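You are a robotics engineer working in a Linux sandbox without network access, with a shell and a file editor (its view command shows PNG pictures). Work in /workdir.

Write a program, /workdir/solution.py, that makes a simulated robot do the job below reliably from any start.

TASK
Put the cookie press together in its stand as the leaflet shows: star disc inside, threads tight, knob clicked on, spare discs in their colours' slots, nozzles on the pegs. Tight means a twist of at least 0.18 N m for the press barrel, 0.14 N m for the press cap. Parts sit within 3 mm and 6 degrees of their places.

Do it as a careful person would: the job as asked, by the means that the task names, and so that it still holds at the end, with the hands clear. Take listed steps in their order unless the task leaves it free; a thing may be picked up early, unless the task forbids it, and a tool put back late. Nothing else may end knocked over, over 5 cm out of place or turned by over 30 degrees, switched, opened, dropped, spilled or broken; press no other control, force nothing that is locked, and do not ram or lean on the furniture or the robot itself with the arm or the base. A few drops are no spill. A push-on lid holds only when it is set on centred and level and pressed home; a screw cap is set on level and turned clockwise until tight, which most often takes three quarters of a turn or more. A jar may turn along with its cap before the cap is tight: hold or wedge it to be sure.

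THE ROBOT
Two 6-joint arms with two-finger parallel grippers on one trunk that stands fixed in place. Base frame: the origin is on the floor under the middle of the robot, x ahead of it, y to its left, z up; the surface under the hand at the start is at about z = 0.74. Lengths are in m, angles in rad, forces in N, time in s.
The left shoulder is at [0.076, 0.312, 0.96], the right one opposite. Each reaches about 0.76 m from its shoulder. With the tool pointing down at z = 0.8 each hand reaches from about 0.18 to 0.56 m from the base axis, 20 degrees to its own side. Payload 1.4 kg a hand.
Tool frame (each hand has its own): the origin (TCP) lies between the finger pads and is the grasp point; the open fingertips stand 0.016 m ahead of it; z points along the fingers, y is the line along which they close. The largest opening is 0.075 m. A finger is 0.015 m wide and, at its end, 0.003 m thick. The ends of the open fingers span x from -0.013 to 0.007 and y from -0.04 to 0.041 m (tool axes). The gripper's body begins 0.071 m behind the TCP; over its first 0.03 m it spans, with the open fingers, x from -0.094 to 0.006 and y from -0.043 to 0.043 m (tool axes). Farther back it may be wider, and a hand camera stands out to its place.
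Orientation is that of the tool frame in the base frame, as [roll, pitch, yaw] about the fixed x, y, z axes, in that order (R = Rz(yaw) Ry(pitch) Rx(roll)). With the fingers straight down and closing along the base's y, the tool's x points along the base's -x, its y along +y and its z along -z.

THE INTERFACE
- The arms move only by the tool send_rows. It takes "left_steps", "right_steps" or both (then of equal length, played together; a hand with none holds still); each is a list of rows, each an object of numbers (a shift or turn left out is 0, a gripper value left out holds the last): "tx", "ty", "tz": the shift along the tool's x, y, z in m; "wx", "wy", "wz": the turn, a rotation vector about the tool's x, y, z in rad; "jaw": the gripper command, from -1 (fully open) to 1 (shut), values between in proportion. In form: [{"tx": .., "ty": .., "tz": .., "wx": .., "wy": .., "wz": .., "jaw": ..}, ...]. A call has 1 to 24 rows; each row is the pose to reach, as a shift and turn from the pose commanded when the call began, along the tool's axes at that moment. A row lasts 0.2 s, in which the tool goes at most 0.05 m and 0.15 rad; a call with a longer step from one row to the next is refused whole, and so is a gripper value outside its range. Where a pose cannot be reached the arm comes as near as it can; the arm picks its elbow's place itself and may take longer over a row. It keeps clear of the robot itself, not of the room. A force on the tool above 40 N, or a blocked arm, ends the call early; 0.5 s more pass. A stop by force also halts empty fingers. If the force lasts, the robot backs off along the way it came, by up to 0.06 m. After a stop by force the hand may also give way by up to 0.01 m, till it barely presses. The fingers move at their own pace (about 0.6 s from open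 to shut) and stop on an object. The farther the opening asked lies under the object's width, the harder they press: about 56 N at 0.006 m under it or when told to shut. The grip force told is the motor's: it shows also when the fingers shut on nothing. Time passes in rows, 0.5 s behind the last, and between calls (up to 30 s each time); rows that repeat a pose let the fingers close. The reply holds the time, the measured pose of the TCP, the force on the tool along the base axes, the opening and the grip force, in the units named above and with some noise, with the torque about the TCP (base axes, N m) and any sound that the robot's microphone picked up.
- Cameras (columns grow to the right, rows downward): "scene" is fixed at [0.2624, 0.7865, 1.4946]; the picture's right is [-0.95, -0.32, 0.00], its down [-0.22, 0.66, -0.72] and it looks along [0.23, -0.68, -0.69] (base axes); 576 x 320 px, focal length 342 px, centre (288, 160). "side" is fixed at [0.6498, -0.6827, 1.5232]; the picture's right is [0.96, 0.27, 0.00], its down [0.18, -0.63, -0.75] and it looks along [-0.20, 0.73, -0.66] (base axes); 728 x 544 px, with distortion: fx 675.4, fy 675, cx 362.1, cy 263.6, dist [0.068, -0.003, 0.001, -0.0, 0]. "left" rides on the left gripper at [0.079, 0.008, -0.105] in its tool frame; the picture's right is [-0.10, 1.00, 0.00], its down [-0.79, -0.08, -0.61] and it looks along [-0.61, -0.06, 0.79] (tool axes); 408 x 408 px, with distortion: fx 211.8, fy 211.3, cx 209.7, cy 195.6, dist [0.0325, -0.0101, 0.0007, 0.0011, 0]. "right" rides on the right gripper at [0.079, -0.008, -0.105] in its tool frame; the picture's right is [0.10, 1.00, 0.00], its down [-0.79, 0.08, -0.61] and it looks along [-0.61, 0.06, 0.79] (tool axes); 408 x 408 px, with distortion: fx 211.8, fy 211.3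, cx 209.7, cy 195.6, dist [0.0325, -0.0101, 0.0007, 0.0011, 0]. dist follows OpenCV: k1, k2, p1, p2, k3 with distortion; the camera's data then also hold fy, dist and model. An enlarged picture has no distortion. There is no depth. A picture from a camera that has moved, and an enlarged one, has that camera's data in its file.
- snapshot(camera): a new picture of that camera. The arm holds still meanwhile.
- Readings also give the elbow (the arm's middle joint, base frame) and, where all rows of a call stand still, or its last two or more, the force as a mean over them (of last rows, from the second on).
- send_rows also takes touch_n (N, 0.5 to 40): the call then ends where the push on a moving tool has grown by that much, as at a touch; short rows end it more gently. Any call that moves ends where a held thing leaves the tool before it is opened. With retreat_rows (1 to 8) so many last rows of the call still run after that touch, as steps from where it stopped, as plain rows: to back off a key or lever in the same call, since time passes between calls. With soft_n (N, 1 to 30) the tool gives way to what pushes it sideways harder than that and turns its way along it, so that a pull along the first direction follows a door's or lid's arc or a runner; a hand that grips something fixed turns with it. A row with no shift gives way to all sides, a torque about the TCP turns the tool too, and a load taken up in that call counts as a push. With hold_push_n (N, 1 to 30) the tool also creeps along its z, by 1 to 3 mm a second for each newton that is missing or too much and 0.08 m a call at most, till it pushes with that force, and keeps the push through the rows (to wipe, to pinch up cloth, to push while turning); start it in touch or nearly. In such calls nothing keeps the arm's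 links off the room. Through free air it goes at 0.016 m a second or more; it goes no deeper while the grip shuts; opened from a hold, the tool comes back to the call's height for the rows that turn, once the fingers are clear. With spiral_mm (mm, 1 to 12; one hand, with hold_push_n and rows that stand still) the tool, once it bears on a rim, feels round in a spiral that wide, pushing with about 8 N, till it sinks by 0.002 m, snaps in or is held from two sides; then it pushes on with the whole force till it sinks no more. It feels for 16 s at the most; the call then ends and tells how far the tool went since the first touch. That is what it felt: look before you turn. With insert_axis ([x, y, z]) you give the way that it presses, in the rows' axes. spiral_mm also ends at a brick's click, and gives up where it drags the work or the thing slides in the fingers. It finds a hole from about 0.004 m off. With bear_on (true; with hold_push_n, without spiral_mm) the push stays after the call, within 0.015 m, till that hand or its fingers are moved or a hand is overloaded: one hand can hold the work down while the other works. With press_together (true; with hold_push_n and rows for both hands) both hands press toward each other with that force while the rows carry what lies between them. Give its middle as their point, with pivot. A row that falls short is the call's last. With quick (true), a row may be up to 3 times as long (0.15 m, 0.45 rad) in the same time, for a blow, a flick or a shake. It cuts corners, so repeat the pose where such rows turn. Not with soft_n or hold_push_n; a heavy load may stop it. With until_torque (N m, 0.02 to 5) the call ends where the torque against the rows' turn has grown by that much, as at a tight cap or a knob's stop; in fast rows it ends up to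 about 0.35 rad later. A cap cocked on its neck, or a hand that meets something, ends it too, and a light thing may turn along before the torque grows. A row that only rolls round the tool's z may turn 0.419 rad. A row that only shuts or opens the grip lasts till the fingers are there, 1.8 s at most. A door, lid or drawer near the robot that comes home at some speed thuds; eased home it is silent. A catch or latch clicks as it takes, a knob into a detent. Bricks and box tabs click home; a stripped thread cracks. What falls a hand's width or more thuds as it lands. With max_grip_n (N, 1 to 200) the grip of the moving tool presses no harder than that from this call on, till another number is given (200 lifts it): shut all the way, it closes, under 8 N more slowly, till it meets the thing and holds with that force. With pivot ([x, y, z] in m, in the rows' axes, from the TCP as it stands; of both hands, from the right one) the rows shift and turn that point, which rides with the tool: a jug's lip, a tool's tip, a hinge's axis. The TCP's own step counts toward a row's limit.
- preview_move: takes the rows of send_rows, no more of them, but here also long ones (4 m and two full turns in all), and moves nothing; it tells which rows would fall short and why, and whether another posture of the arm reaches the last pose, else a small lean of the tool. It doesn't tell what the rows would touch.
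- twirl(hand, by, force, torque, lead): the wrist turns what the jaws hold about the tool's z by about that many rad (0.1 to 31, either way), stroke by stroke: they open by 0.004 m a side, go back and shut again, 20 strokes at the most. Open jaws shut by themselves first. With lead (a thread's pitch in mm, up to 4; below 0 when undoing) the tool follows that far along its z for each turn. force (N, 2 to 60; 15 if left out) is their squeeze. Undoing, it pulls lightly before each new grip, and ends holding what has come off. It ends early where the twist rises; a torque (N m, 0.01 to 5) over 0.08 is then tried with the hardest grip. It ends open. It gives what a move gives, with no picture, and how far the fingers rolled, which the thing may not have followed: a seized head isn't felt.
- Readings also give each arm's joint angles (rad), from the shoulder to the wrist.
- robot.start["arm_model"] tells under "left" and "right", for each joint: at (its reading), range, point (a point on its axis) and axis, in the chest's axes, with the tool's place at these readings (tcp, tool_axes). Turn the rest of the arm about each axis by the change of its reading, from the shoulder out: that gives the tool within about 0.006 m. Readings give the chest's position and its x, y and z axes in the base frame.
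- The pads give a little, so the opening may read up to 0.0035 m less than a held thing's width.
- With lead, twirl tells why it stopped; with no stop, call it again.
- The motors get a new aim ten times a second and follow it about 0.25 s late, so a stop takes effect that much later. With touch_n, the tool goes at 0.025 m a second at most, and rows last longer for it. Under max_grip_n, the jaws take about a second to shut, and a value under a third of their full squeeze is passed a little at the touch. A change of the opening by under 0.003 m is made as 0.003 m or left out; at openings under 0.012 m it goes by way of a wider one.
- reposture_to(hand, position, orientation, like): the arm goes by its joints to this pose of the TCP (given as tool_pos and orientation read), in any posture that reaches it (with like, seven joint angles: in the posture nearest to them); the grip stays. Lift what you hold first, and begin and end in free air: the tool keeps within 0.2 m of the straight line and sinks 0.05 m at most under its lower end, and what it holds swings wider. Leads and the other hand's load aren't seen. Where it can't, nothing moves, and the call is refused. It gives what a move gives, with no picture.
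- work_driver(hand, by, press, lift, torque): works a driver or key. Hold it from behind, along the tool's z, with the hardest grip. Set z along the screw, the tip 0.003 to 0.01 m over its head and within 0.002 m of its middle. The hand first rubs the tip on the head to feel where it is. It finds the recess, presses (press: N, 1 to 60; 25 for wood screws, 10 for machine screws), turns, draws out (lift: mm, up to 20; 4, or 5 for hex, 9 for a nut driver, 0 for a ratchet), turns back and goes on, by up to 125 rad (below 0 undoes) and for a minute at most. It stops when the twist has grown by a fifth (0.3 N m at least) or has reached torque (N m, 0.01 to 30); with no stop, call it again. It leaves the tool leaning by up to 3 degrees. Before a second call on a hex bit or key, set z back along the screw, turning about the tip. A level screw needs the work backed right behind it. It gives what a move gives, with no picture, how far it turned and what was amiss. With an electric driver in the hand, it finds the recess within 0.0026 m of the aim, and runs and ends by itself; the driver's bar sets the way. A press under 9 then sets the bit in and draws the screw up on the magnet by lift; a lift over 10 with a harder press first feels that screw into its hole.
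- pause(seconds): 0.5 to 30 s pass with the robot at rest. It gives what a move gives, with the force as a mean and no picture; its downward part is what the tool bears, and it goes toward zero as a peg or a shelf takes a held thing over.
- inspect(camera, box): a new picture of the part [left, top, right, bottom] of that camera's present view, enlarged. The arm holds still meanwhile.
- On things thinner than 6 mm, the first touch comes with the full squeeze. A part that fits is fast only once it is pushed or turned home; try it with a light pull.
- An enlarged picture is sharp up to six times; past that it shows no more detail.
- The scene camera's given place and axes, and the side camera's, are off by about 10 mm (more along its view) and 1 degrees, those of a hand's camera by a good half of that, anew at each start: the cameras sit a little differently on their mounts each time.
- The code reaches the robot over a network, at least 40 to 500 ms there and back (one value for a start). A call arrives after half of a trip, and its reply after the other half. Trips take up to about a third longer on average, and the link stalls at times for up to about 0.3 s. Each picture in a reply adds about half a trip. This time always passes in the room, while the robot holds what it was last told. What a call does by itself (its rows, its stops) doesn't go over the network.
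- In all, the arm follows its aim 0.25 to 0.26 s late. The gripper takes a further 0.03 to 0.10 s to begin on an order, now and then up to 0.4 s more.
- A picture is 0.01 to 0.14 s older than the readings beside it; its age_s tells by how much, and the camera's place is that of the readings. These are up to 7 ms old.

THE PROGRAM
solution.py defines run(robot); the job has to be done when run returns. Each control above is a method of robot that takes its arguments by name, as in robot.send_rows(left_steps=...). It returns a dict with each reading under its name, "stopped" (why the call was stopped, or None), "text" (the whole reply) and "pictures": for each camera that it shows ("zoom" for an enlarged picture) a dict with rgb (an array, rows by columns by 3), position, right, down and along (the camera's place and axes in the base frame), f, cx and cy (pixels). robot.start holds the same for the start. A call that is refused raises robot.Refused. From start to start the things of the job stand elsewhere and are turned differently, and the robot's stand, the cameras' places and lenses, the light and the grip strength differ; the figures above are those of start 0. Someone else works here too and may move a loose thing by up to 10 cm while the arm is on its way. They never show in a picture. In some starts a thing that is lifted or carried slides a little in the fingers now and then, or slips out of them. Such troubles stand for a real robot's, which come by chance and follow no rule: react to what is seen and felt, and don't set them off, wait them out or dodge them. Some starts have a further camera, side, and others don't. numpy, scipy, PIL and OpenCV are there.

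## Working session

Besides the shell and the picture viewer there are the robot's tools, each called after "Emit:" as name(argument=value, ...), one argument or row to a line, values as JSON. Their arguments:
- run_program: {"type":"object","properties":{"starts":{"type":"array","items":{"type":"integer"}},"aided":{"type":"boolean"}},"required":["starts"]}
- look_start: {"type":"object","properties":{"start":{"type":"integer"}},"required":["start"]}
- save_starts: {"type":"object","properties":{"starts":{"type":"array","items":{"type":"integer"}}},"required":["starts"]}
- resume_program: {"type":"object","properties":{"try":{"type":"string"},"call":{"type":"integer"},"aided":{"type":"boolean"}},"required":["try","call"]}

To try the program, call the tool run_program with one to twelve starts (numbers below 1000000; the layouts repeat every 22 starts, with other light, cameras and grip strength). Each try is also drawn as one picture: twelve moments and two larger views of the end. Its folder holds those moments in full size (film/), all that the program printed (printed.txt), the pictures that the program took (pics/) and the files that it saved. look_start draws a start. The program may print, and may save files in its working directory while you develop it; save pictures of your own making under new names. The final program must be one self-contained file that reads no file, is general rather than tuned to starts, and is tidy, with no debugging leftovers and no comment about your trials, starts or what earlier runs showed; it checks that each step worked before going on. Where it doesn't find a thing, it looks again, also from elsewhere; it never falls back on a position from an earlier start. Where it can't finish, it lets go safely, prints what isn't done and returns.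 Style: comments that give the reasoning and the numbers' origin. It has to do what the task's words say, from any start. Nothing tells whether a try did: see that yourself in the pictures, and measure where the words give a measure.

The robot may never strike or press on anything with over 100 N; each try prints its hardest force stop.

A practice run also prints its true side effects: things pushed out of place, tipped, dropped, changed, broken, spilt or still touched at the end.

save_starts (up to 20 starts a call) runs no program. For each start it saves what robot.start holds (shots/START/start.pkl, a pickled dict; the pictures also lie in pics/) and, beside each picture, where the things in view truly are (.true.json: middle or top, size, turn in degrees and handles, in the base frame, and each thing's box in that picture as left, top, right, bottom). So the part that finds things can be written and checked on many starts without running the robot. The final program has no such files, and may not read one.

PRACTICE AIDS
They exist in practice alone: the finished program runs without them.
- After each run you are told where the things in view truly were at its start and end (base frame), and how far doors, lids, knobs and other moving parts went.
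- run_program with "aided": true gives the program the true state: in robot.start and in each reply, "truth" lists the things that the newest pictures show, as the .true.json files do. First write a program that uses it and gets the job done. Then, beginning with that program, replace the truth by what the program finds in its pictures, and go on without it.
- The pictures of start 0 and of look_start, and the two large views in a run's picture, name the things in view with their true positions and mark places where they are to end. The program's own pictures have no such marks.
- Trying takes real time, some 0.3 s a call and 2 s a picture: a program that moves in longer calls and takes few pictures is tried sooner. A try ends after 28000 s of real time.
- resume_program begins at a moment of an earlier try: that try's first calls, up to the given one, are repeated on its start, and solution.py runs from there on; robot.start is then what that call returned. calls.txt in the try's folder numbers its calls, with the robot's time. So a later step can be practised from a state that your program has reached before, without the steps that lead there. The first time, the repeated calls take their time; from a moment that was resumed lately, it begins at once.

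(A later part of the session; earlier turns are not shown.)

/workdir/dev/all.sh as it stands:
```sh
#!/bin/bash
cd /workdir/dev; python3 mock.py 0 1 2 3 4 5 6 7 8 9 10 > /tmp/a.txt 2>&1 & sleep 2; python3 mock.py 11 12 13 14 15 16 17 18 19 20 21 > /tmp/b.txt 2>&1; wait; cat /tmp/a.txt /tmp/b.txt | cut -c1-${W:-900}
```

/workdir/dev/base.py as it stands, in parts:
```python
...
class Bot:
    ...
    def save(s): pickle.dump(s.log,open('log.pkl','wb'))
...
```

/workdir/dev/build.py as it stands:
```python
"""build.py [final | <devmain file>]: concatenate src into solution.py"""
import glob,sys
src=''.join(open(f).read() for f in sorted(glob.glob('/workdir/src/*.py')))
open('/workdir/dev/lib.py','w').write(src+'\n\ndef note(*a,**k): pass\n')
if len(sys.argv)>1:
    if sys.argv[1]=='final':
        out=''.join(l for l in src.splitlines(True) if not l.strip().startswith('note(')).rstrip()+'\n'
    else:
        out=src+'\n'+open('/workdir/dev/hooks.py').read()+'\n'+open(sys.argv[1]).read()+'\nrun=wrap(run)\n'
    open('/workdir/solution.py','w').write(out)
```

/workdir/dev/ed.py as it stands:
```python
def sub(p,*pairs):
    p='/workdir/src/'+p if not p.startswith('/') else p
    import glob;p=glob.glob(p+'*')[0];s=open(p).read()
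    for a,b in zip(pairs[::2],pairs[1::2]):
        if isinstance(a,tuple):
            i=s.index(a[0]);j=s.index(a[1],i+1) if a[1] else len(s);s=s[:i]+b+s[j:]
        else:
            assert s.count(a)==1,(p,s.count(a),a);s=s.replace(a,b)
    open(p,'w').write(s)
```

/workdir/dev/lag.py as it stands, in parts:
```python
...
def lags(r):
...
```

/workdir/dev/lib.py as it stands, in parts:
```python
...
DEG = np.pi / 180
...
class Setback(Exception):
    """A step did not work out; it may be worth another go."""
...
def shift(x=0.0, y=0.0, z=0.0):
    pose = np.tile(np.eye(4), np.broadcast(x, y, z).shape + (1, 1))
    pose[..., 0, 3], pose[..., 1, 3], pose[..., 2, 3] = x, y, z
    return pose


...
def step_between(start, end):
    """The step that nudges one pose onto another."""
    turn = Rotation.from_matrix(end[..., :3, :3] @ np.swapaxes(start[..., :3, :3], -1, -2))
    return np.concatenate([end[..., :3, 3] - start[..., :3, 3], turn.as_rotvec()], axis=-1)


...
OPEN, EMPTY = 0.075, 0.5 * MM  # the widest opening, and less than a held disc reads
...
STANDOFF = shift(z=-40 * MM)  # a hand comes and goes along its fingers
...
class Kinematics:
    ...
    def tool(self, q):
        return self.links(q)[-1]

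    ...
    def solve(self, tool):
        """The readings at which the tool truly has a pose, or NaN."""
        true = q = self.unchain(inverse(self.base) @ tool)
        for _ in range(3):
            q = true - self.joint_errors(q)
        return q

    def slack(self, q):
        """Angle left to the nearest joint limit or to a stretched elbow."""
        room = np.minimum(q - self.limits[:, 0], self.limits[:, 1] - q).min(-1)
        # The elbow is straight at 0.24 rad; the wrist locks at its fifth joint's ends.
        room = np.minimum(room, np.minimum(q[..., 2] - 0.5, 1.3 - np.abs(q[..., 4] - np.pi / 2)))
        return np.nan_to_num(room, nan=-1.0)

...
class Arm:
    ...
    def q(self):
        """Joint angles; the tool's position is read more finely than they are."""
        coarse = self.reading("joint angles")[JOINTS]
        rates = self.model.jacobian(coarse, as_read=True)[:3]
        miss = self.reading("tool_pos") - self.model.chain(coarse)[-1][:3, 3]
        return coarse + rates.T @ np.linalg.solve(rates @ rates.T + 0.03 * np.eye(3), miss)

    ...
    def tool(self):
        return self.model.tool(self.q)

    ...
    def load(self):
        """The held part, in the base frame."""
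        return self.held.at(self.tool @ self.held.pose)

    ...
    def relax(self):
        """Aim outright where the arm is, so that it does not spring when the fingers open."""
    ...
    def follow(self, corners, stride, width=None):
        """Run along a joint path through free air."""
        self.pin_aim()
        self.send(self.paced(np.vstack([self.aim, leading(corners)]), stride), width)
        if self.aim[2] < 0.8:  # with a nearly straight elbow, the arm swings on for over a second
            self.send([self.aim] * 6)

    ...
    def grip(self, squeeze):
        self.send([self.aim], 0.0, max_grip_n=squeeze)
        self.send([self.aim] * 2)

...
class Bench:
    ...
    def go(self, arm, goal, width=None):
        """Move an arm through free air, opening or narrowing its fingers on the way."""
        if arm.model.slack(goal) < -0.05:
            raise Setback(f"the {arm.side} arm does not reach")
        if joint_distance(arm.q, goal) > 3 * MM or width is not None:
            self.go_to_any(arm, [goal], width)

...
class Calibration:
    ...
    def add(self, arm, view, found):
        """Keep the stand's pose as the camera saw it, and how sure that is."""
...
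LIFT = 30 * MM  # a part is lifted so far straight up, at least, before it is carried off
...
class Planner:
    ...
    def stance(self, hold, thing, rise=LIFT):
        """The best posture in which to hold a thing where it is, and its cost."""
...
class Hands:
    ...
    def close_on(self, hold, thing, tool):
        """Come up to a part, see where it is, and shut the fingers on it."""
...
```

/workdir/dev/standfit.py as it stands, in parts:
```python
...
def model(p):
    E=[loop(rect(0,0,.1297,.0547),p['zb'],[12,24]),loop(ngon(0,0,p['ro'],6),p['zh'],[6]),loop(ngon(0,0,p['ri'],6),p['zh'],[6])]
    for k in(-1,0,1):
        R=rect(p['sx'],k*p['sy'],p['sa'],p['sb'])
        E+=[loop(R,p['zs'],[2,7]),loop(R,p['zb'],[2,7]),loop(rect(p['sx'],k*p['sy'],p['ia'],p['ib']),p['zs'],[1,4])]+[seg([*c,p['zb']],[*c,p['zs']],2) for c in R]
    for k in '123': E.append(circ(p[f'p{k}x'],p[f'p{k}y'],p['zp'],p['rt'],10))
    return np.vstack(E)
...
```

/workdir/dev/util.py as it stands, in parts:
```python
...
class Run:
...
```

View /workdir/runs/047_start144/film/06_581s.png

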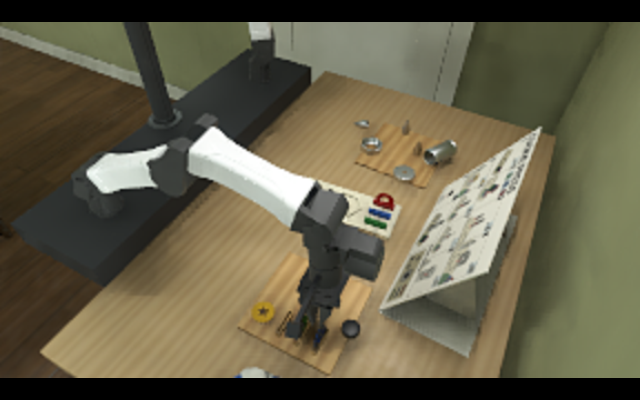

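```bash
cd /workdir/dev; cat > t65.py <<'E'
from lag import *
np.set_printoptions(precision=1,suppress=True,linewidth=220)
for d in sorted(glob.glob('/workdir/runs/04[0-7]_*')):
    if not os.path.exists(d+'/log.pkl'): continue
    b=os.path.basename(d)
    try: r=Run((int(b[:3]),int(b.split('start')[1])))
    except Exception as e: continue
    last=-9
    for e in lags(r):
        l=(e['aim']-e['q'])/DEG
        if e['name']=='send_rows' and not e['o']['stopped'] and (e['aim'][2]<33*DEG or abs(l[3])>2 and e['q'][3]>60*DEG) and e['n']-last>4:
            last=e['n'];print(b,e['n'],e['side'][0],e['rows'],(e['aim']/DEG).round(),l,(np.array(e['o'][e['side']+'_tool_pos'])-e['P'][:3,3])*1000,np.array(e['o'][e['side']+'_wrist_force']).round())
E
OPENBLAS_NUM_THREADS=1 python3 t65.py | tail -50
```

```text
040_start101 1762 l 13 [-37.   5. 104.  72.  91. -37.] [-8.3  9.8 15.3 -8.2 15.2 -0.9] [ 55.5 -62.3 106.8] [ 2. -0.  1.]
040_start101 1772 l 11 [-37.   5. 104.  71.  91. -37.] [-8.2 10.1 15.2 -8.2 15.6 -1.1] [ 55.2 -63.9 108.2] [-0. -1.  0.]
040_start101 1790 r 11 [35. 22. 81. 76. 90. 35.] [63.9 27.7 -7.2 -3.8 14.4 70.9] [ -18.7 -330.2  106.3] [ 1.  1. -1.]
041_start101 1044 r 16 [35. 23. 81. 77. 89. 36.] [64.  27.9 -7.5 -3.2 14.  71.6] [ -16.7 -330.8  105.5] [ 2. -0.  2.]
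041_start101 1090 r 15 [35. 23. 80. 77. 90. 35.] [64.  27.9 -8.1 -2.8 15.3 71.1] [ -19.1 -328.4  103.9] [ 0.  1. -1.]
041_start101 1118 r 11 [35. 22. 81. 76. 90. 35.] [63.9 27.7 -7.  -3.8 14.5 70.9] [ -18.1 -330.   107.6] [ 2. -0.  0.]
041_start101 1174 r 15 [35. 23. 81. 77. 89. 36.] [64.  27.3 -6.7 -3.6 14.4 71.9] [ -14.9 -330.5  106.4] [ 3. -0.  2.]
041_start101 1202 r 11 [35. 22. 81. 76. 90. 35.] [63.8 27.3 -6.4 -4.1 14.2 70.5] [ -17.5 -330.7  108.2] [-1.  1. -0.]
041_start101 1265 r 16 [35. 23. 80. 77. 90. 35.] [63.7 28.2 -8.3 -2.7 14.8 71.1] [ -19.1 -329.8  104.5] [ 2. -1.  0.]
041_start101 1293 r 11 [35. 22. 81. 76. 90. 35.] [64.  27.7 -7.3 -3.6 14.4 71. ] [ -18.3 -331.1  106.1] [-0.  1. -1.]
041_start101 1348 r 20 [35. 23. 80. 77. 90. 35.] [63.8 27.9 -8.2 -2.4 15.  71.2] [ -17.8 -329.2  103.8] [ 1. -0.  0.]
041_start101 1376 r 11 [35. 22. 81. 76. 90. 35.] [63.9 27.8 -7.2 -3.7 14.4 71. ] [ -18.5 -330.5  106.7] [1. 0. 1.]
041_start101 1434 r 15 [35. 23. 81. 77. 89. 36.] [63.9 27.8 -6.8 -3.8 14.3 71.5] [ -16.4 -329.3  108.1] [2. 0. 2.]
041_start101 1462 r 11 [35. 22. 81. 76. 90. 35.] [63.7 27.6 -6.9 -3.8 14.3 70.8] [ -17.8 -329.9  107.4] [ 2. -1.  2.]
041_start101 1519 r 14 [35. 23. 80. 77. 90. 35.] [64.  27.9 -7.9 -3.  15.2 71. ] [ -19.5 -328.6  104.5] [-2.  1. -2.]
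041_start101 1547 r 11 [35. 22. 81. 76. 90. 35.] [63.8 27.6 -6.8 -4.  14.2 70.7] [ -18.4 -329.9  107.3] [ 2. -0.  2.]
042_start101 1044 l 12 [-37.   4. 103.  72.  91. -37.] [-8.1  9.7 14.9 -8.1 16.2 -1.3] [ 54.6 -66.  105.2] [2. 1. 1.]
042_start101 1093 l 11 [-37.   4. 103.  72.  91. -37.] [-8.2  9.8 14.9 -7.9 16.3 -0.6] [ 55.7 -65.7 105.4] [ 1.  0. -1.]
042_start101 1104 l 11 [-37.   5. 104.  71.  91. -37.] [-8.3 10.  15.3 -8.3 15.5 -1.1] [ 55.2 -64.  108.3] [1. 2. 2.]
042_start101 1175 l 13 [-37.   5. 104.  72.  91. -37.] [-8.8  9.8 15.9 -8.2 15.1 -1.3] [ 57.9 -63.9 109.3] [2. 0. 1.]
042_start101 1186 l 11 [-37.   5. 104.  71.  91. -37.] [-8.6  9.7 16.  -8.6 15.2 -1.3] [ 56.5 -64.4 109.9] [ 1. -1.  0.]
043_start111 1301 r 19 [  37.   55.   37.   63.   94. -102.] [ 0.5 -0.8  3.  -2.3  0.4 -0.3] [ 1.6 -3.3  6.1] [-3. -2. -1.]
043_start112 49 r 17 [ 16.  56.  45.  84.  55. 100.] [-0.2  0.7  0.1  3.2 -0.4  0.7] [8.9 4.  5.4] [-3.  0. -1.]
043_start113 149 r 4 [ 32.  78.  30.  26.  63. -23.] [ 0.1  0.7 -0.4  0.2 -0.  -0.3] [ 1.5 -0.7  5. ] [-9. -4.  1.]
043_start113 154 r 1 [ 32.  78.  32.  24.  63. -23.] [ 0.2  1.4 -0.8  0.  -0.  -0.2] [ 1.8 -0.9 10.1] [ 4.  2. -0.]
043_start113 159 r 1 [ 32.  79.  32.  23.  63. -23.] [ 0.1 -0.1  1.3 -1.1 -0.  -0.2] [ 1.8 -0.6  5. ] [-7. -5.  1.]
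043_start113 164 r 3 [ 32.  82.  31.  25.  65. -23.] [ 0.1  2.4 -0.4  2.4  0.7 -0.3] [11.6  8.1 30. ] [-3. -2.  4.]
043_start113 200 r 4 [ 31.  77.  28.  39.  64. -29.] [ 0.1  1.3 -1.7  0.9 -0.4 -0.5] [ 1.5 -1.6  4.9] [-3. -2.  0.]
043_start113 207 r 1 [ 31.  77.  29.  36.  64. -29.] [ 0.1  1.3 -0.8  0.3 -0.4 -0.4] [ 2.9 -1.1  9.8] [-2. -1.  1.]
043_start113 212 r 1 [ 31.  77.  33.  33.  64. -29.] [ 0.   1.1 -0.3 -0.2 -0.5 -0.5] [ 1.7 -0.4  9.3] [2. 1. 1.]
043_start113 217 r 4 [ 31.  77.  33.  34.  64. -29.] [ 0.1 -0.7  1.7 -1.2  0.1 -0.1] [ 0.6 -0.1  0.6] [-5. -3.  0.]
043_start114 61 r 24 [ 35.  60.  33.  73.  78. 109.] [ 0.3  0.1  0.8 -0.6  0.4  0.7] [ 0.8 -1.8  4.7] [-5. -3. -2.]
044_start122 313 r 13 [  4.  68.  32.  76.  89. -87.] [ 0.3  2.4 -1.3  3.1 -0.5 -0.7] [12.2 -3.  17.1] [-8. -1.  1.]
044_start122 790 r 8 [ 45.  70.  27.  78.  88. -98.] [ 0.2  1.6 -2.3  5.7  0.   0.2] [14.6 11.9  7.2] [-4. -4. -1.]
044_start123 60 r 14 [ 66.  58.  33.  67. 131.  98.] [ 0.2  1.1 -2.   1.2  0.4  0.5] [ 0.2 -1.4  0.6] [1. 3. 2.]
045_start123 67 r 14 [ 66.  58.  33.  67. 131.  99.] [ 0.2  0.7 -0.9  0.4  0.4  0.2] [ 0.2 -1.   1.9] [-2. -7. -2.]
045_start125 568 r 8 [ 39.  69.  29.  79.  88. 103.] [ 0.3  0.8 -0.4  0.4  0.2  0.3] [ 2.7 -0.5  5.9] [-5. -5.  0.]
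045_start127 60 r 7 [ 60.  52.  33.  81. 115. -89.] [ 0.1  0.2  0.6 -0.3  0.5 -0.5] [-0.5 -0.3  3.2] [-1. -0.  0.]
047_start142 253 r 3 [ 18.  71.  33.  63.  55. -67.] [ 0.3  1.3 -1.6  1.  -0.2 -0.5] [ 1.5 -2.5  4.5] [1. 1. 1.]
047_start142 259 r 1 [ 18.  72.  32.  62.  55. -67.] [ 0.   0.8 -0.7  0.4 -0.  -0.1] [0.9 0.2 4.6] [-9. -2. -0.]
047_start143 675 r 6 [42. 72. 27. 56. 90. -1.] [ 0.  -2.7  6.3 -2.9  0.2  0. ] [3.2 3.4 4.8] [-3. -3.  0.]
047_start143 752 r 6 [42. 68. 33. 53. 90. -1.] [ 0.1 -1.9  5.1 -2.2  0.5  0.2] [4.3 4.5 7.3] [-6. -5.  0.]
047_start143 899 r 6 [42. 72. 27. 57. 90. -1.] [ 0.  -2.1  5.4 -2.4 -0.1  0.1] [4.3 2.8 5.9] [-4. -4. -0.]
047_start144 180 r 5 [  3.  70.  29.  76.  88. -85.] [-0.2  1.5 -2.1  5.6  0.   0.6] [18.8  2.7  6. ] [-10.  -1.  -1.]
047_start144 227 r 1 [  4.  69.  32.  74.  89. -88.] [ 0.   1.1 -0.9  1.7  0.2 -0.4] [5.9 0.7 6.2] [-6.  0. -0.]
047_start144 232 r 1 [  4.  71.  31.  74.  89. -88.] [ 0.2  0.8 -1.3  2.8  0.2 -0.3] [ 8.3 -0.8  2.4] [-6. -0. -1.]
047_start144 318 r 4 [  3.  70.  29.  76.  89. -85.] [ 0.1  1.6 -2.1  5.7  0.4  0.4] [19.7  1.1  6.9] [-10.  -1.  -2.]
047_start144 363 r 4 [  4.  68.  32.  75.  89. -85.] [ 0.2  1.2 -1.6  2.4  0.1  0.2] [ 6.4 -1.   4.3] [-8. -1.  0.]
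047_start144 372 r 1 [  4.  70.  32.  73.  89. -85.] [ 0.1  1.7 -1.9  1.1  0.1  0.1] [ 1.2 -0.2  6.9] [-9. -1. -1.]
047_start146 58 r 7 [ 67.  58.  33.  78. 112. -82.] [ 0.4  0.  -0.9  0.6  0.5 -0. ] [ 2.  -1.6 -4.8] [2. 7. 0.]
```

```bash
cd /workdir/dev; cat > t66.py <<'E'
from lag import *
np.set_printoptions(precision=1,suppress=True,linewidth=220)
A=[]
for d in sorted(glob.glob('/workdir/runs/03[4-9]_*')+glob.glob('/workdir/runs/04[3457]_*')):
    if not os.path.exists(d+'/log.pkl'): continue
    b=os.path.basename(d)
    try: r=Run((int(b[:3]),int(b.split('start')[1])));E=lags(r)
    except Exception as e: continue
    for e in E:
        l=(e['aim']-e['q'])/DEG
        if e['name']=='send_rows' and not e['o']['stopped'] and abs(l[0])<2: A.append([int(b[:3]),r.no,e['n'],e['side']=='left',*e['aim']/DEG,*l,*e['P'][:3,3]])
np.save('/tmp/lags.npy',A)
E
OPENBLAS_NUM_THREADS=1 python3 t66.py; python3 - <<'E'
import numpy as np
np.set_printoptions(precision=1,suppress=True,linewidth=220)
A=np.load('/tmp/lags.npy');print(len(A));seen=set()
for a in A[(A[:,7]>69)&(np.abs(A[:,8]-90)<18)&(np.abs(np.abs(A[:,9])-90)<25)|(A[:,7]>55)&(A[:,13]>1.8)]:
    k=(a[0],a[1],a[2]//25)
    if k not in seen: seen.add(k);print(a[:4].astype(int),a[4:10].round().astype(int),a[13].round(1))
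E
```

```text
48016
[34 49 64  0] [ 23  50  47  77  81 110] -0.1
[ 35  67 213   0] [  7  66  37  78  83 -93] 0.2
[ 35  67 225   0] [  8  65  46  69  83 -92] -0.8
[ 35  69 105   1] [   8   48   52   73   92 -105] -0.1
[35 72 76  0] [ 45  41  42  73  92 -93] 0.2
[ 35  72 196   1] [  8  52  67  61  82 -69] 2.0
[ 35  72 299   1] [  8  50  72  58  82 -69] 1.9
[ 35  72 463   1] [  9  52  59  69  83 -67] 0.6
[ 35  72 475   0] [ 9 63 46 69 88 90] -0.2
[35 74 25  1] [ 21  52  45  78  87 104] 0.2
[ 35  79 252   0] [ 45  80  23  68 126  76] 2.4
[ 35  79 399   0] [ 4 60 48 72 89 93] 0.7
[ 35  79 401   0] [ 3 60 51 70 89 92] 0.1
[ 35  80 119   1] [-19  48  56  71  77 109] -0.1
[ 35  80 205   0] [  4  61  50  70  78 101] 0.2
[35 87 54  0] [ 21  44  49  81  83 107] 0.4
[  35   87 1335    0] [ 22  45  62  69  76 101] 0.4
[ 38  66 315   1] [   8   53   35   79   84 -107] 0.4
[ 38  66 573   0] [-24  49  52  74  80  98] -0.1
[ 38  66 593   0] [ -2  35  73  75 103 100] 0.2
[ 38  66 640   0] [-19  52  42  76  90 104] 0.4
[ 38  66 729   1] [  14   54   33   80   91 -101] 0.0
[ 38  66 802   0] [   4   48   54   75  103 -108] -0.2
[ 38  66 901   0] [  -7   54   42   82   89 -113] -0.6
[  38   66 1011    1] [ 12  54  39  76  92 -99] 0.5
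[  38   66 1071    0] [-26  53  44  77  79 108] 0.6
[  38   66 1091    1] [  12   45   51   71   97 -110] -0.0
[  38   66 1159    0] [-21  44  54  77  92 105] -0.7
[  38   66 1179    1] [  15   56   38   74   93 -100] 0.5
[  38   66 1248    0] [-25  54  44  76  80 106] -0.1
[  38   66 1423    0] [  -9   53   44   81   86 -113] 0.4
[  38   66 1443    1] [  15   50   42   71   97 -105] 0.5
[  38   66 1561    0] [-22  46  48  80  86 112] -0.2
[  38   66 1723    0] [  -1   52   45   79   86 -101] -0.3
[  38   66 1743    1] [  14   51   41   83  101 -113] 0.3
[  38   66 1875    1] [ 14  52  40  71  96 -96] 0.9
[  38   66 2022    0] [  -8   44   57   71   92 -113] -0.1
[  38   66 2032    0] [-12  39  64  72  92  95] 0.3
[38 68 36  1] [20 54 44 80 74 94] 0.4
[ 38  68 428   1] [  17   51   47   72  103 -112] -0.4
[  38   68 1246    0] [  23   53   45   70  108 -109] -0.5
[  38   68 1380    0] [   8   51   39   77   88 -105] 0.3
[  38   68 1437    1] [  14   58   35   76   96 -108] -0.0
[38 70 54  0] [33 58 34 74 75 93] 0.7
[38 76 30  1] [ 35  53  37  83  77 -78] 0.8
[ 38  76 105   0] [-9 59 52 73 89 82] -0.3
[  38   76 1501    0] [ 35  62  50  69  88 -95] -0.1
[  38   76 1732    0] [23 59 49 73 80 98] 0.5
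[ 38  80 329   1] [-19  48  55  72  77 109] -0.1
[ 38  80 376   1] [   6   46   43   83   96 -109] -0.3
[ 38  80 509   1] [  12   43   59   72  103 -112] -0.5
[ 38  80 931   1] [   8   52   43   73   88 -106] -1.2
[  38   80 1214    1] [   9   53   38   83   92 -111] -0.1
[  38   80 1234    1] [-3 38 65 72 87 92] -0.4
[  38   80 1526    1] [ -1  52  44  75  87 110] 0.5
[  38   80 1623    1] [   8   53   34   82   86 -108] 0.5
[  38   80 1633    0] [  15   55   41   78   93 -108] 0.0
[  38   80 1720    1] [  17   51   44   79  106 -100] 0.5
[  38   80 1750    0] [-15  42  60  79  72 -95] -0.2
[  38   80 1817    1] [  13   54   43   78   94 -113] -0.1
[  38   80 1984    1] [ -3  55  42  81  84 113] 0.3
[  38   80 2249    0] [ 6 43 59 70 95 88] -0.2
[  38   80 2397    1] [ 1 49 49 74 95 84] -0.4
[ 39 101 321   0] [ 4 56 54 69 89 95] 0.2
[ 39 101 938   1] [ 19  80  14  77  79 -37] 2.4
[  39  101 1138    1] [ 26  68  41  61 108  11] 2.5
[ 39 102  75   0] [ 42  45  33  78  78 112] -0.2
[ 39 102 666   1] [29 64 49 70 91 92] -0.1
[ 39  89 396   0] [ 1 62 45 73 93 83] -0.2
[ 39  89 400   0] [ 1 63 48 69 93 83] -0.4
[39 91 69  0] [ 52  54  40  76  98 -95] -0.3
[  39   91 1033    1] [  10   54   33   78   99 -110] 0.8
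[  39   91 1247    1] [ 29  42  58  74  95 -97] 0.1
[  39   91 1258    1] [ 29  46  60  73  94 -97] -0.4
[  39   91 1275    1] [ 29  46  60  72  94 -97] -0.1
[  39   91 1715    1] [  34   40   65   71  105 -103] 0.4
[ 39  94 276   1] [  9  56  49  75  82 -68] 0.0
[ 39  94 325   1] [ -3  58  56  69  80 101] 0.0
[ 39  94 415   1] [ -5  55  57  70  80 100] 0.4
[ 39  94 906   0] [  15   51   46   73   93 -109] -0.6
[ 39  94 963   1] [-35  -8 130  74  91 108] -0.4
[  39   94 1020    1] [  51   29   79   78   73 -109] -0.2
[  39   94 1040    0] [  16   51   49   78  100 -104] -0.2
[  39   94 1087    1] [-62  26  95  80  74  99] -0.1
[  39   94 1156    1] [  20   57   38   83  107 -110] -0.8
[  39   94 1243    1] [  17   45   62   74  106 -110] 0.1
[39 96 33  1] [ 22  51  48  76  88 105] -0.3
[39 96 60  0] [  49   53   48   69  105 -113] -0.2
[  43  110 1219    0] [46 55 57 55 90 -1] 14.4
[  43  110 1225    0] [46 57 60 56 90 -1] 9.4
[ 43 111 231   0] [  7  65  38  78  83 -93] 0.7
[  43  111 1291    1] [  16   52   42   75  108 -113] -0.4
[  43  111 1470    1] [-31   7 116  81  86  83] -0.1
[  43  111 1549    1] [  15   51   46   71  103 -113] 0.2
[  43  111 1609    0] [ 67  36  79  72  90 -95] -0.2
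[  43  111 1706    1] [ -36   56   35   73   94 -110] -0.9
[  43  111 1803    1] [  31   58   35   75  103 -105] -0.3
[  43  111 2114    1] [  64   20  101   70   88 -112] -0.4
[ 43 112  49   0] [ 16  56  45  84  55 100] 3.2
[ 43 112 161   0] [-7 63 45 69 80 97] 0.4
[ 43 112 176   0] [-6 65 41 71 80 97] 0.5
[ 43 112 606   0] [ 49  59  48  69  89 -89] 0.4
[ 43 113  24   1] [ 40  38  51  80 107 -99] -0.1
[ 43 113  53   0] [ 54  54  42  73 100 -94] -0.0
[ 43 114  61   0] [ 35  60  33  73  78 109] -0.6
[ 43 115 684   0] [29 60 45 73 88 91] 0.9
[ 43 115 913   0] [34 55 56 56 97 36] 1.9
[ 43 115 995   0] [34 44 58 59 87 -3] 2.4
[  43  115 1000    0] [34 45 61 58 87 -3] 3.6
[  43  115 1137    0] [35 55 52 61 99 44] 1.9
[ 43 116 161   1] [  7  51  60  70  82 -70] 0.2
[ 43 116 235   1] [-4 57 54 73 80 99] 0.3
[ 43 117  62   0] [28 49 36 83 78 92] 0.2
[ 43 117 897   1] [23 41 61 58 86 -2] 2.1
[ 43 117 900   1] [23 43 63 58 86 -2] 3.5
[ 44 111 231   0] [  7  65  39  77  83 -93] 0.2
[  44  111 1056    1] [  19   50   45   70  100 -113] -0.0
[  44  111 1096    0] [   9   52   41   78   90 -108] 0.3
[ 44 118  23   1] [  46   29   57   80  107 -109] 0.7
[ 44 119 271   0] [  7  56  57  70  90 -84] 0.4
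[ 44 119 630   0] [  53   65   41   71  103 -102] 0.6
[  44  119 1044    1] [20 37 66 70 84 78] -0.0
[  44  119 1057    1] [ 22  42  68  69  83 101] -0.0
[ 44 120  29   1] [ 37  51  40  80  78 -76] 0.0
[ 44 120 107   0] [-9 58 53 72 89 84] -0.4
[ 44 120 504   0] [  37   62   49   70   89 -100] 0.1
[ 44 120 567   0] [  37   62   41   78   89 -100] 0.2
[  44  120 1189    0] [32 54 59 58 88 -4] 2.1
[ 44 121  16   1] [ 24  41  56  73  91 110] -0.6
[ 44 121  56   0] [ 37  53  37  69  81 -74] -0.1
[ 44 121 597   1] [ 32  57  52  72  88 -97] 0.2
[ 44 122  24   1] [ 29  44  47  80  95 111] 0.2
[ 44 122  25   1] [ 28  44  47  80  95 113] -0.7
[ 44 122 273   0] [  3  67  35  75  89 -87] 1.4
[ 44 122 313   0] [  4  68  32  76  89 -87] 3.1
[ 44 122 332   0] [  4  67  35  73  88 -92] 0.2
[ 44 122 790   0] [ 45  70  27  78  88 -98] 5.7
[  44  122 1451    0] [39 66 58 55 87 -2] 5.8
[ 44 123 267   0] [ 4 60 48 73 89 94] 0.6
[ 44 123 283   0] [ 4 60 48 72 89 93] 0.0
[  44  123 1346    1] [  15   50   46   73   84 -112] 0.3
[ 45 123 242   0] [ 4 58 51 70 89 93] -0.1
[ 45 125 241   0] [ 14  60  48  71  87 -84] 1.0
[ 45 125 257   0] [ 14  61  47  72  87 -84] 0.8
[ 45 125 568   0] [ 39  69  29  79  88 103] 0.4
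[  45  125 1193    0] [43 57 55 55 86 -2] 3.7
[ 45 126  33   1] [ 39  51  38  80 102  98] -0.6
[  45  126 1190    1] [ 23  61  50  56  55 -67] 2.3
[  45  126 1210    1] [ 23  61  50  56  55 -67] 2.0
[  45  126 1253    1] [ 23  61  50  56  55 -67] 2.5
[ 45 127  32   1] [29 48 42 79 95 78] -0.3
[ 45 127  56   0] [24 47 42 81 77 95] 0.0
[ 45 127 280   0] [ 1 56 56 69 90 91] -0.0
[  45  127 1004    1] [16 48 51 72 77 72] 0.3
[  45  127 1028    1] [ 17  52  54  70  73 103] 0.1
[ 45 128 192   0] [ 3 62 47 70 80 98] 0.6
[ 45 128 208   0] [ 4 64 45 71 80 99] 0.2
[ 45 128 332   1] [  6  59  51  70  79 -70] 1.0
[ 45 128 614   1] [-5 51 66 69 77 99] -0.2
[ 45 128 762   1] [  5  55  53  69  79 -69] 0.4
[ 45 129 704   0] [  6  24  71  74  83 -66] 0.4
[  45  129 1113    0] [43 45 56 55 87  1] 2.2
[ 45 130  33   1] [ 33  43  55  76 100  82] -0.1
[ 45 130 677   1] [ 25  59  54  69  91 104] 0.3
[ 45 130 703   1] [ 25  60  46  77  91 104] 0.6
[ 45 131  30   1] [ 49  52  36  81 105 108] 0.0
[ 47 140  36   1] [ 30  50  41  75  93 -80] 0.1
[ 47 141 290   0] [  7  56  57  70  89 -85] 0.1
[ 47 142  29   1] [ 37  53  37  81  78 -77] -0.4
[ 47 142 107   0] [-9 58 53 72 89 83] 0.1
[ 47 142 254   0] [ 18  71  33  63  55 -67] 1.8
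[ 47 142 532   0] [ 26  62  51  69  87 100] 0.1
[ 47 142 551   0] [ 27  63  41  79  89 101] 0.1
[ 47 143  16   1] [ 25  42  52  77  91 111] -0.5
[ 47 143  57   0] [ 37  56  33  70  80 -74] 0.1
[ 47 144  22   1] [ 28  43  51  77  95 113] 0.2
[ 47 144 177   0] [  3  64  41  71  88 -88] 0.4
[ 47 144 222   0] [  4  66  36  73  89 -88] 0.5
[ 47 144 225   0] [  4  68  33  74  89 -88] 1.8
[ 47 144 274   0] [  4  67  35  74  89 -88] 1.7
[ 47 144 275   0] [  4  67  35  74  89 -88] 0.7
[ 47 144 315   0] [  4  65  38  72  89 -88] 0.7
[ 47 144 360   0] [  4  64  40  71  89 -88] 0.8
[ 47 144 375   0] [  4  73  29  74  89 -85] 3.1
[ 47 144 413   1] [   4   44   54   81   97 -113] 0.2
[ 47 144 868   0] [32 66 35 73 81 99] 0.2
[ 47 145 255   0] [ 4 59 49 73 89 93] 0.6
[ 47 147 581   0] [ 36  65  36  74  81 100] 1.0
[  47  147 1200    0] [43 57 54 55 86 -3] 3.2
```

```bash
cd /workdir; cp -r src src_047; cd dev; (S=1 OPENBLAS_NUM_THREADS=1 W=420 timeout 560 bash all.sh > /tmp/before1.txt 2>&1); cat /tmp/before1.txt | cut -c1-330; nproc
```

```text
0 20s ok | blue disc 3.0 R47/-60 L2/180 | POOR cap w S - ex
1 18s ok | sweep 1.1 left 21 37.5 | POOR plunger H - L li | POOR plunger H - L li | sweep 1.1 left 21 37.5
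2 24s ok | blue disc 3.0 R47/-52 L2/180 | POOR barrel H S - li | POOR barrel H S - li | POOR cap w S - ex | POOR cap w S - ex
3 23s ok | red disc 3.0 R47/-82 L2/180 | first nozzle 3.0 L25/142 R25/30 | POOR barrel H S - li | POOR barrel H S - li | plunger 3.0 R9/112 L9/38 | POOR cap w S - ex | POOR cap w S - ex | POOR cap w S - ex
4 26s ok | third nozzle 3.0 L25/142 R25/38 | barrel 3.0 L48/135 R48/38 | POOR plunger H - L li | POOR plunger H - L li | POOR cap w S - ex | POOR cap w S - ex
5 29s ok | third nozzle 5.0 L25/-67 (0.32,0.22,t106) L25/-120 R25/45 | barrel 3.0 L48/142 R48/30 | POOR plunger H - L li | POOR plunger H - L li | POOR cap w S - ex | POOR cap w S - ex
6 20s ok | blue disc 3.0 R47/-75 L2/180 | plunger 4.0 R9/-60 (0.30,-0.22,t0) L9/38 | plunger 3.0 (0.30,-0.22,t0) L9/38 | POOR plunger H - L li | POOR plunger H - L li | POOR cap w S - ex
7 23s ok | first nozzle 3.0 L25/150 R25/52 | POOR barrel H S - li | POOR barrel H S - li | POOR plunger H - L li | POOR plunger H - L li | POOR cap w S - ex | knob 3.0 R38/-172 L38/22
8 21s ok | POOR barrel w S - li | POOR barrel w S - ex | POOR plunger H - L li | POOR plunger H - L li | POOR cap w S - ex | POOR cap w S - ex
9 24s ok | POOR barrel H S - li | POOR barrel H S - li | plunger 3.0 R9/128 L9/38 | POOR cap w S - ex | POOR cap w S - ex
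10 22s ok | POOR cap w S - ex
11 21s ok | barrel 3.0 L48/135 R48/38 | POOR plunger H - L li | POOR plunger H - L li | POOR cap w S - ex
12 22s ok | first nozzle 3.0 L25/-120 R25/30 | POOR cap H S - li | POOR cap w S - ex | POOR cap w S - ex
13 24s ok | second nozzle 5.0 L25/-128 R25/30 (0.32,0.03,t0) L25/15 | second nozzle 4.0 R25/30 (0.32,0.03,t0) L25/15 | second nozzle 3.0 (0.32,0.03,t0) L25/15 | barrel 3.0 L48/142 R48/45 | plunger 3.0 R9/112 L9/45 | POOR plunger H - L li | POOR plunger H - L li | POOR cap H - L li | POOR cap H - L li | POOR cap w S - ex | POOR k
14 32s ok | third nozzle 5.0 L25/-60 (0.32,0.00,t106) R25/-128 L25/30 | third nozzle 3.0 R25/-150 L25/30 | barrel 3.0 L48/-180 R48/45 | POOR plunger H - L li | POOR plunger H - L li | POOR cap w S - ex | POOR cap w S - ex | POOR cap w S - ex
15 22s ok | POOR barrel H S - li | POOR barrel H S - li | POOR plunger H - L li | POOR plunger H - L li | POOR cap w S - ex
16 19s ok | red disc 3.0 R47/82 L2/180 | POOR barrel H - L li | POOR plunger H - L li | POOR plunger H - L li
17 19s ok | POOR barrel w S - li | POOR plunger H - L li | POOR plunger H - L li | POOR cap w S - ex | POOR cap w S - ex | POOR knob H - L li
18 23s ok | red disc 3.0 R2/180 L2/180 | blue disc 3.0 R2/180 L2/180 | green disc 3.0 R2/180 L2/180 | first nozzle 3.0 L25/150 R25/52 | barrel 3.0 L48/120 R48/52 | POOR plunger H - - li | POOR plunger H - - li | POOR cap w S - ex | POOR knob H - L li | POOR knob H - L li
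19 21s ok | POOR barrel H S - li | POOR barrel H S - li | POOR plunger H - L li | POOR plunger H - L li | POOR cap w S - ex
20 21s ok | red disc 3.0 R2/180 L2/180 | blue disc 3.0 R47/-60 L2/180 | POOR barrel H S - li | POOR barrel H S - li | POOR cap w S - ex
21 22s ok | POOR cap w S - ex | POOR cap w S - ex
2
```

```bash
cd /workdir/dev; cat > e20.py <<'E'
from ed import sub
sub('30','''        # The elbow is straight at 0.24 rad; the wrist locks at its fifth joint's ends.
        room = np.minimum(room, np.minimum(q[..., 2] - 0.5, 1.3 - np.abs(q[..., 4] - np.pi / 2)))
        return np.nan_to_num(room, nan=-1.0)
''','''        # At 0.6 rad the elbow has a centimetre of reach left, and the arm begins to
        # follow its aim badly. The wrist locks at its fifth joint's ends.
        room = np.minimum(room, np.minimum(0.8 * (q[..., 2] - 0.6), 1.3 - np.abs(q[..., 4] - np.pi / 2)))
        return np.nan_to_num(room, nan=-1.0)

    def reaches(self, q):
        """Whether the arm comes near enough to a posture that was not planned with slack."""
        return self.slack(q) > -0.05
''',
'np.argmax(self.model.slack(self.model.solve(shift(*ways.T) @ self.tool)) > -0.05)','self.model.reaches(self.model.solve(shift(*ways.T) @ self.tool)).argmax()')
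sub('40','if arm.model.slack(goal) < -0.05:','if not arm.model.reaches(goal):',
'''    def go_to_any(self''','''    def approach(self, arm, tool, width=None):
        """Go to where fine work begins. The rounding of each long move has put the aim off by about 1 mm."""
        self.go(arm, arm.model.solve(tool), width)
        arm.relax()

    def go_to_any(self''')
sub('70','self.bench.go(arm, arm.model.solve(tool @ STANDOFF), grip.opening)','self.bench.approach(arm, tool @ STANDOFF, grip.opening)',
'''            if np.linalg.norm(step_between(arm.tool, tool)[3:]) > 2.5 * DEG:
                arm.follow(np.array([arm.q, arm.model.solve(tool @ STANDOFF)]), 0.015)
''','''            postures = arm.model.solve(np.array([tool @ STANDOFF, tool]))
            if not arm.model.reaches(postures).all():
                raise Setback(f"the {thing.name} is beyond the {arm.side} hand's reach")
            if np.linalg.norm(step_between(arm.tool, tool)[3:]) > 2.5 * DEG:
                arm.follow(np.array([arm.q, postures[0]]), 0.015)
''',
'self.bench.go(arm, arm.model.solve(shift(z=0.02) @ tool))','self.bench.approach(arm, shift(z=0.02) @ tool)',
'self.bench.go(arm, arm.model.solve(shift(z=LIFT) @ tool), 0.0)','self.bench.approach(arm, shift(z=LIFT) @ tool, 0.0)',
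'self.bench.go(arm, arm.model.solve(shift(z=entry + 0.018) @ arm.model.tool(posture)))','self.bench.approach(arm, shift(z=entry + 0.018) @ arm.model.tool(posture))',
'arm.model.slack(righted) > -0.05','arm.model.reaches(righted)',
'self.bench.go(arm, arm.model.solve(tools[0] @ STANDOFF), OPEN)','self.bench.approach(arm, tools[0] @ STANDOFF, OPEN)',
'''        self.close_on(hold, thing, hold.arm.model.tool(self.planner.stance(hold, thing)[0]))
''','''        try:
            self.close_on(hold, thing, hold.arm.model.tool(self.planner.stance(hold, thing)[0]))
        except Setback:
            hold.grip.cost += 1  # after two failures, even a way with a change of grip is better
            raise
''')
E
python3 e20.py; grep -n "slack" ../src/*.py | cut -c1-150;  (S=1 OPENBLAS_NUM_THREADS=1 W=2000 timeout 560 bash all.sh > /tmp/after1.txt 2>&1); sed 's/| POOR [a-z ]* [Hw] [S-] [L-] ..//g' /tmp/after1.txt | tr -s ' ' | cut -c1-330; grep -c " - - " /tmp/after1.txt
```

```text
../src/30_arm.py:138:    def slack(self, q):
../src/30_arm.py:147:        """Whether the arm comes near enough to a posture that was not planned with slack."""
../src/30_arm.py:148:        return self.slack(q) > -0.05
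../src/30_arm.py:178:        self.lag = np.zeros(6)  # where each joint stands within its friction's slack
../src/30_arm.py:311:        for _ in range(60):  # grow the commands till they have taken up the friction's slack
../src/40_bench.py:91:            nodes = nodes[arm.model.slack(nodes) > 0]
../src/40_bench.py:142:        postures = postures[arm.model.slack(postures) > 0.08]
../src/60_planner.py:15:    slack = np.min([arm.model.slack(q) for q in (there, before, above)], axis=0)
../src/60_planner.py:16:    room, fit = np.ones(len(tools)), slack > 0.03
../src/60_planner.py:21:    costs = ((0.25 - slack) / 0.2).clip(0) ** 2 + ((4 * MM - room) / (3.5 * MM)).clip(0) ** 2
../src/60_planner.py:23:    costs += 0.1 * (1 - slack.clip(0, 1)) + 0.1 * np.abs(tools[:, 2, 1]) + 0.4 * (1 + tools[:, 2, 2])
../src/60_planner.py:124:        return {arm: q[arm.model.slack(q) > 0.2] for arm, q in postures.items()}
../src/60_planner.py:142:        slack = np.minimum(taker.arm.model.slack(postures).min(2), giver.arm.model.slack(offers)[:, None])
../src/60_planner.py:144:        for i, j in zip(*np.unravel_index(np.argsort(-slack, axis=None)[:12], slack.shape)):
../src/60_planner.py:146:            if (slack[i, j] > 0.15 and giver.arm.clearance(offers[i:i + 1], OPEN, things) > TRANSIT_MARGIN
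0 21s ok | blue disc 3.0 R47/-60 L2/180 
1 18s ok | sweep 1.1 left 29 52.5 | sweep 1.1 left 21 45.0
2 23s ok | blue disc 3.0 R47/-52 L2/180 
3 22s ok | red disc 3.0 R47/-82 L2/180 | first nozzle 3.0 L25/142 R25/30 | plunger 3.0 R9/112 L9/38 
4 25s ok | third nozzle 3.0 L25/142 R25/38 | barrel 3.0 L48/135 R48/38 
5 27s ok | third nozzle 5.0 L25/-67 (0.32,0.22,t106) L25/-120 R25/38 | barrel 3.0 L48/135 R48/30 
6 19s ok | blue disc 3.0 R47/-75 L2/180 | green disc 3.0 R47/-82 L2/180 | plunger 4.0 R9/-60 (0.30,-0.22,t0) L9/30 | plunger 3.0 (0.30,-0.22,t0) L9/30 
7 21s ok | first nozzle 3.0 L25/150 R25/52 | knob 3.0 R38/-172 L38/22
8 19s ok 
9 22s ok | blue disc 3.0 R47/-75 L2/180 | plunger 3.0 R9/128 L9/38 
10 19s ok 
11 23s ok | barrel 3.0 L48/135 R48/38 
12 24s ok | blue disc 3.0 R47/-75 L2/180 | first nozzle 3.0 L25/-112 R25/38 | barrel 3.0 L48/-90 R48/52 
13 26s ok | second nozzle 5.0 L25/-120 R25/30 (0.32,0.03,t0) L25/22 | second nozzle 4.0 R25/30 (0.32,0.03,t0) L25/22 | second nozzle 3.0 (0.32,0.03,t0) L25/22 | barrel 3.0 L48/128 R48/52 | plunger 3.0 R9/112 L9/45 
14 31s ok | third nozzle 5.0 L25/-60 (0.32,0.00,t106) R25/-120 L25/38 | third nozzle 3.0 R25/-150 L25/30 | barrel 3.0 R48/-135 L48/30 
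15 21s ok 
16 18s ok | red disc 3.0 R47/82 L2/180 | barrel 3.0 L48/-120 R48/45 | sweep 1.0 left 29 45.0
17 17s ok 
18 21s ok | red disc 3.0 R2/180 L2/180 | blue disc 3.0 R2/180 L2/180 | green disc 3.0 R2/180 L2/180 | first nozzle 3.0 L25/150 R25/52 | barrel 3.0 L48/120 R48/52 
19 19s ok 
20 18s ok | red disc 3.0 R2/180 L2/180 | blue disc 3.0 R47/-60 L2/180 
21 19s ok 
1
```

```bash
cd /workdir/dev; cat > e21.py <<'E'
from ed import sub
sub('70','''            hold.grip.cost += 1  # after two failures, even a way with a change of grip is better
''','''            self.planner.failures[hold.arm, hold.grip] += 1
''')
sub('60','''        self.bench = bench

    def stance(''','''        self.bench = bench
        self.failures = Counter()

    def fee(self, hold):
        """What a hold costs wherever it is. After two failures, even a change of grip is cheaper."""
        return hold.grip.cost + self.failures[hold.arm, hold.grip]

    def stance(''',
'costs = {hold: hold.grip.cost + self','costs = {hold: self.fee(hold) + self',
'[node.grip.cost if isinstance','[self.fee(node) if isinstance')
E
python3 e21.py; cd ..; cd dev; OPENBLAS_NUM_THREADS=1 python3 mock.py 12 | cut -c1-150; cd ..; python3 dev/build.py dev/m0.py; python3 -c "import ast;ast.parse(open('solution.py').read())"
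```

```text
12 20s ok | blue disc 3.0 R47/-67 L2/180 | first nozzle 3.0 L25/-112 R25/38 | POOR barrel H S - li | POOR barrel H S - li | POOR cap w S - ex | POOR c
```

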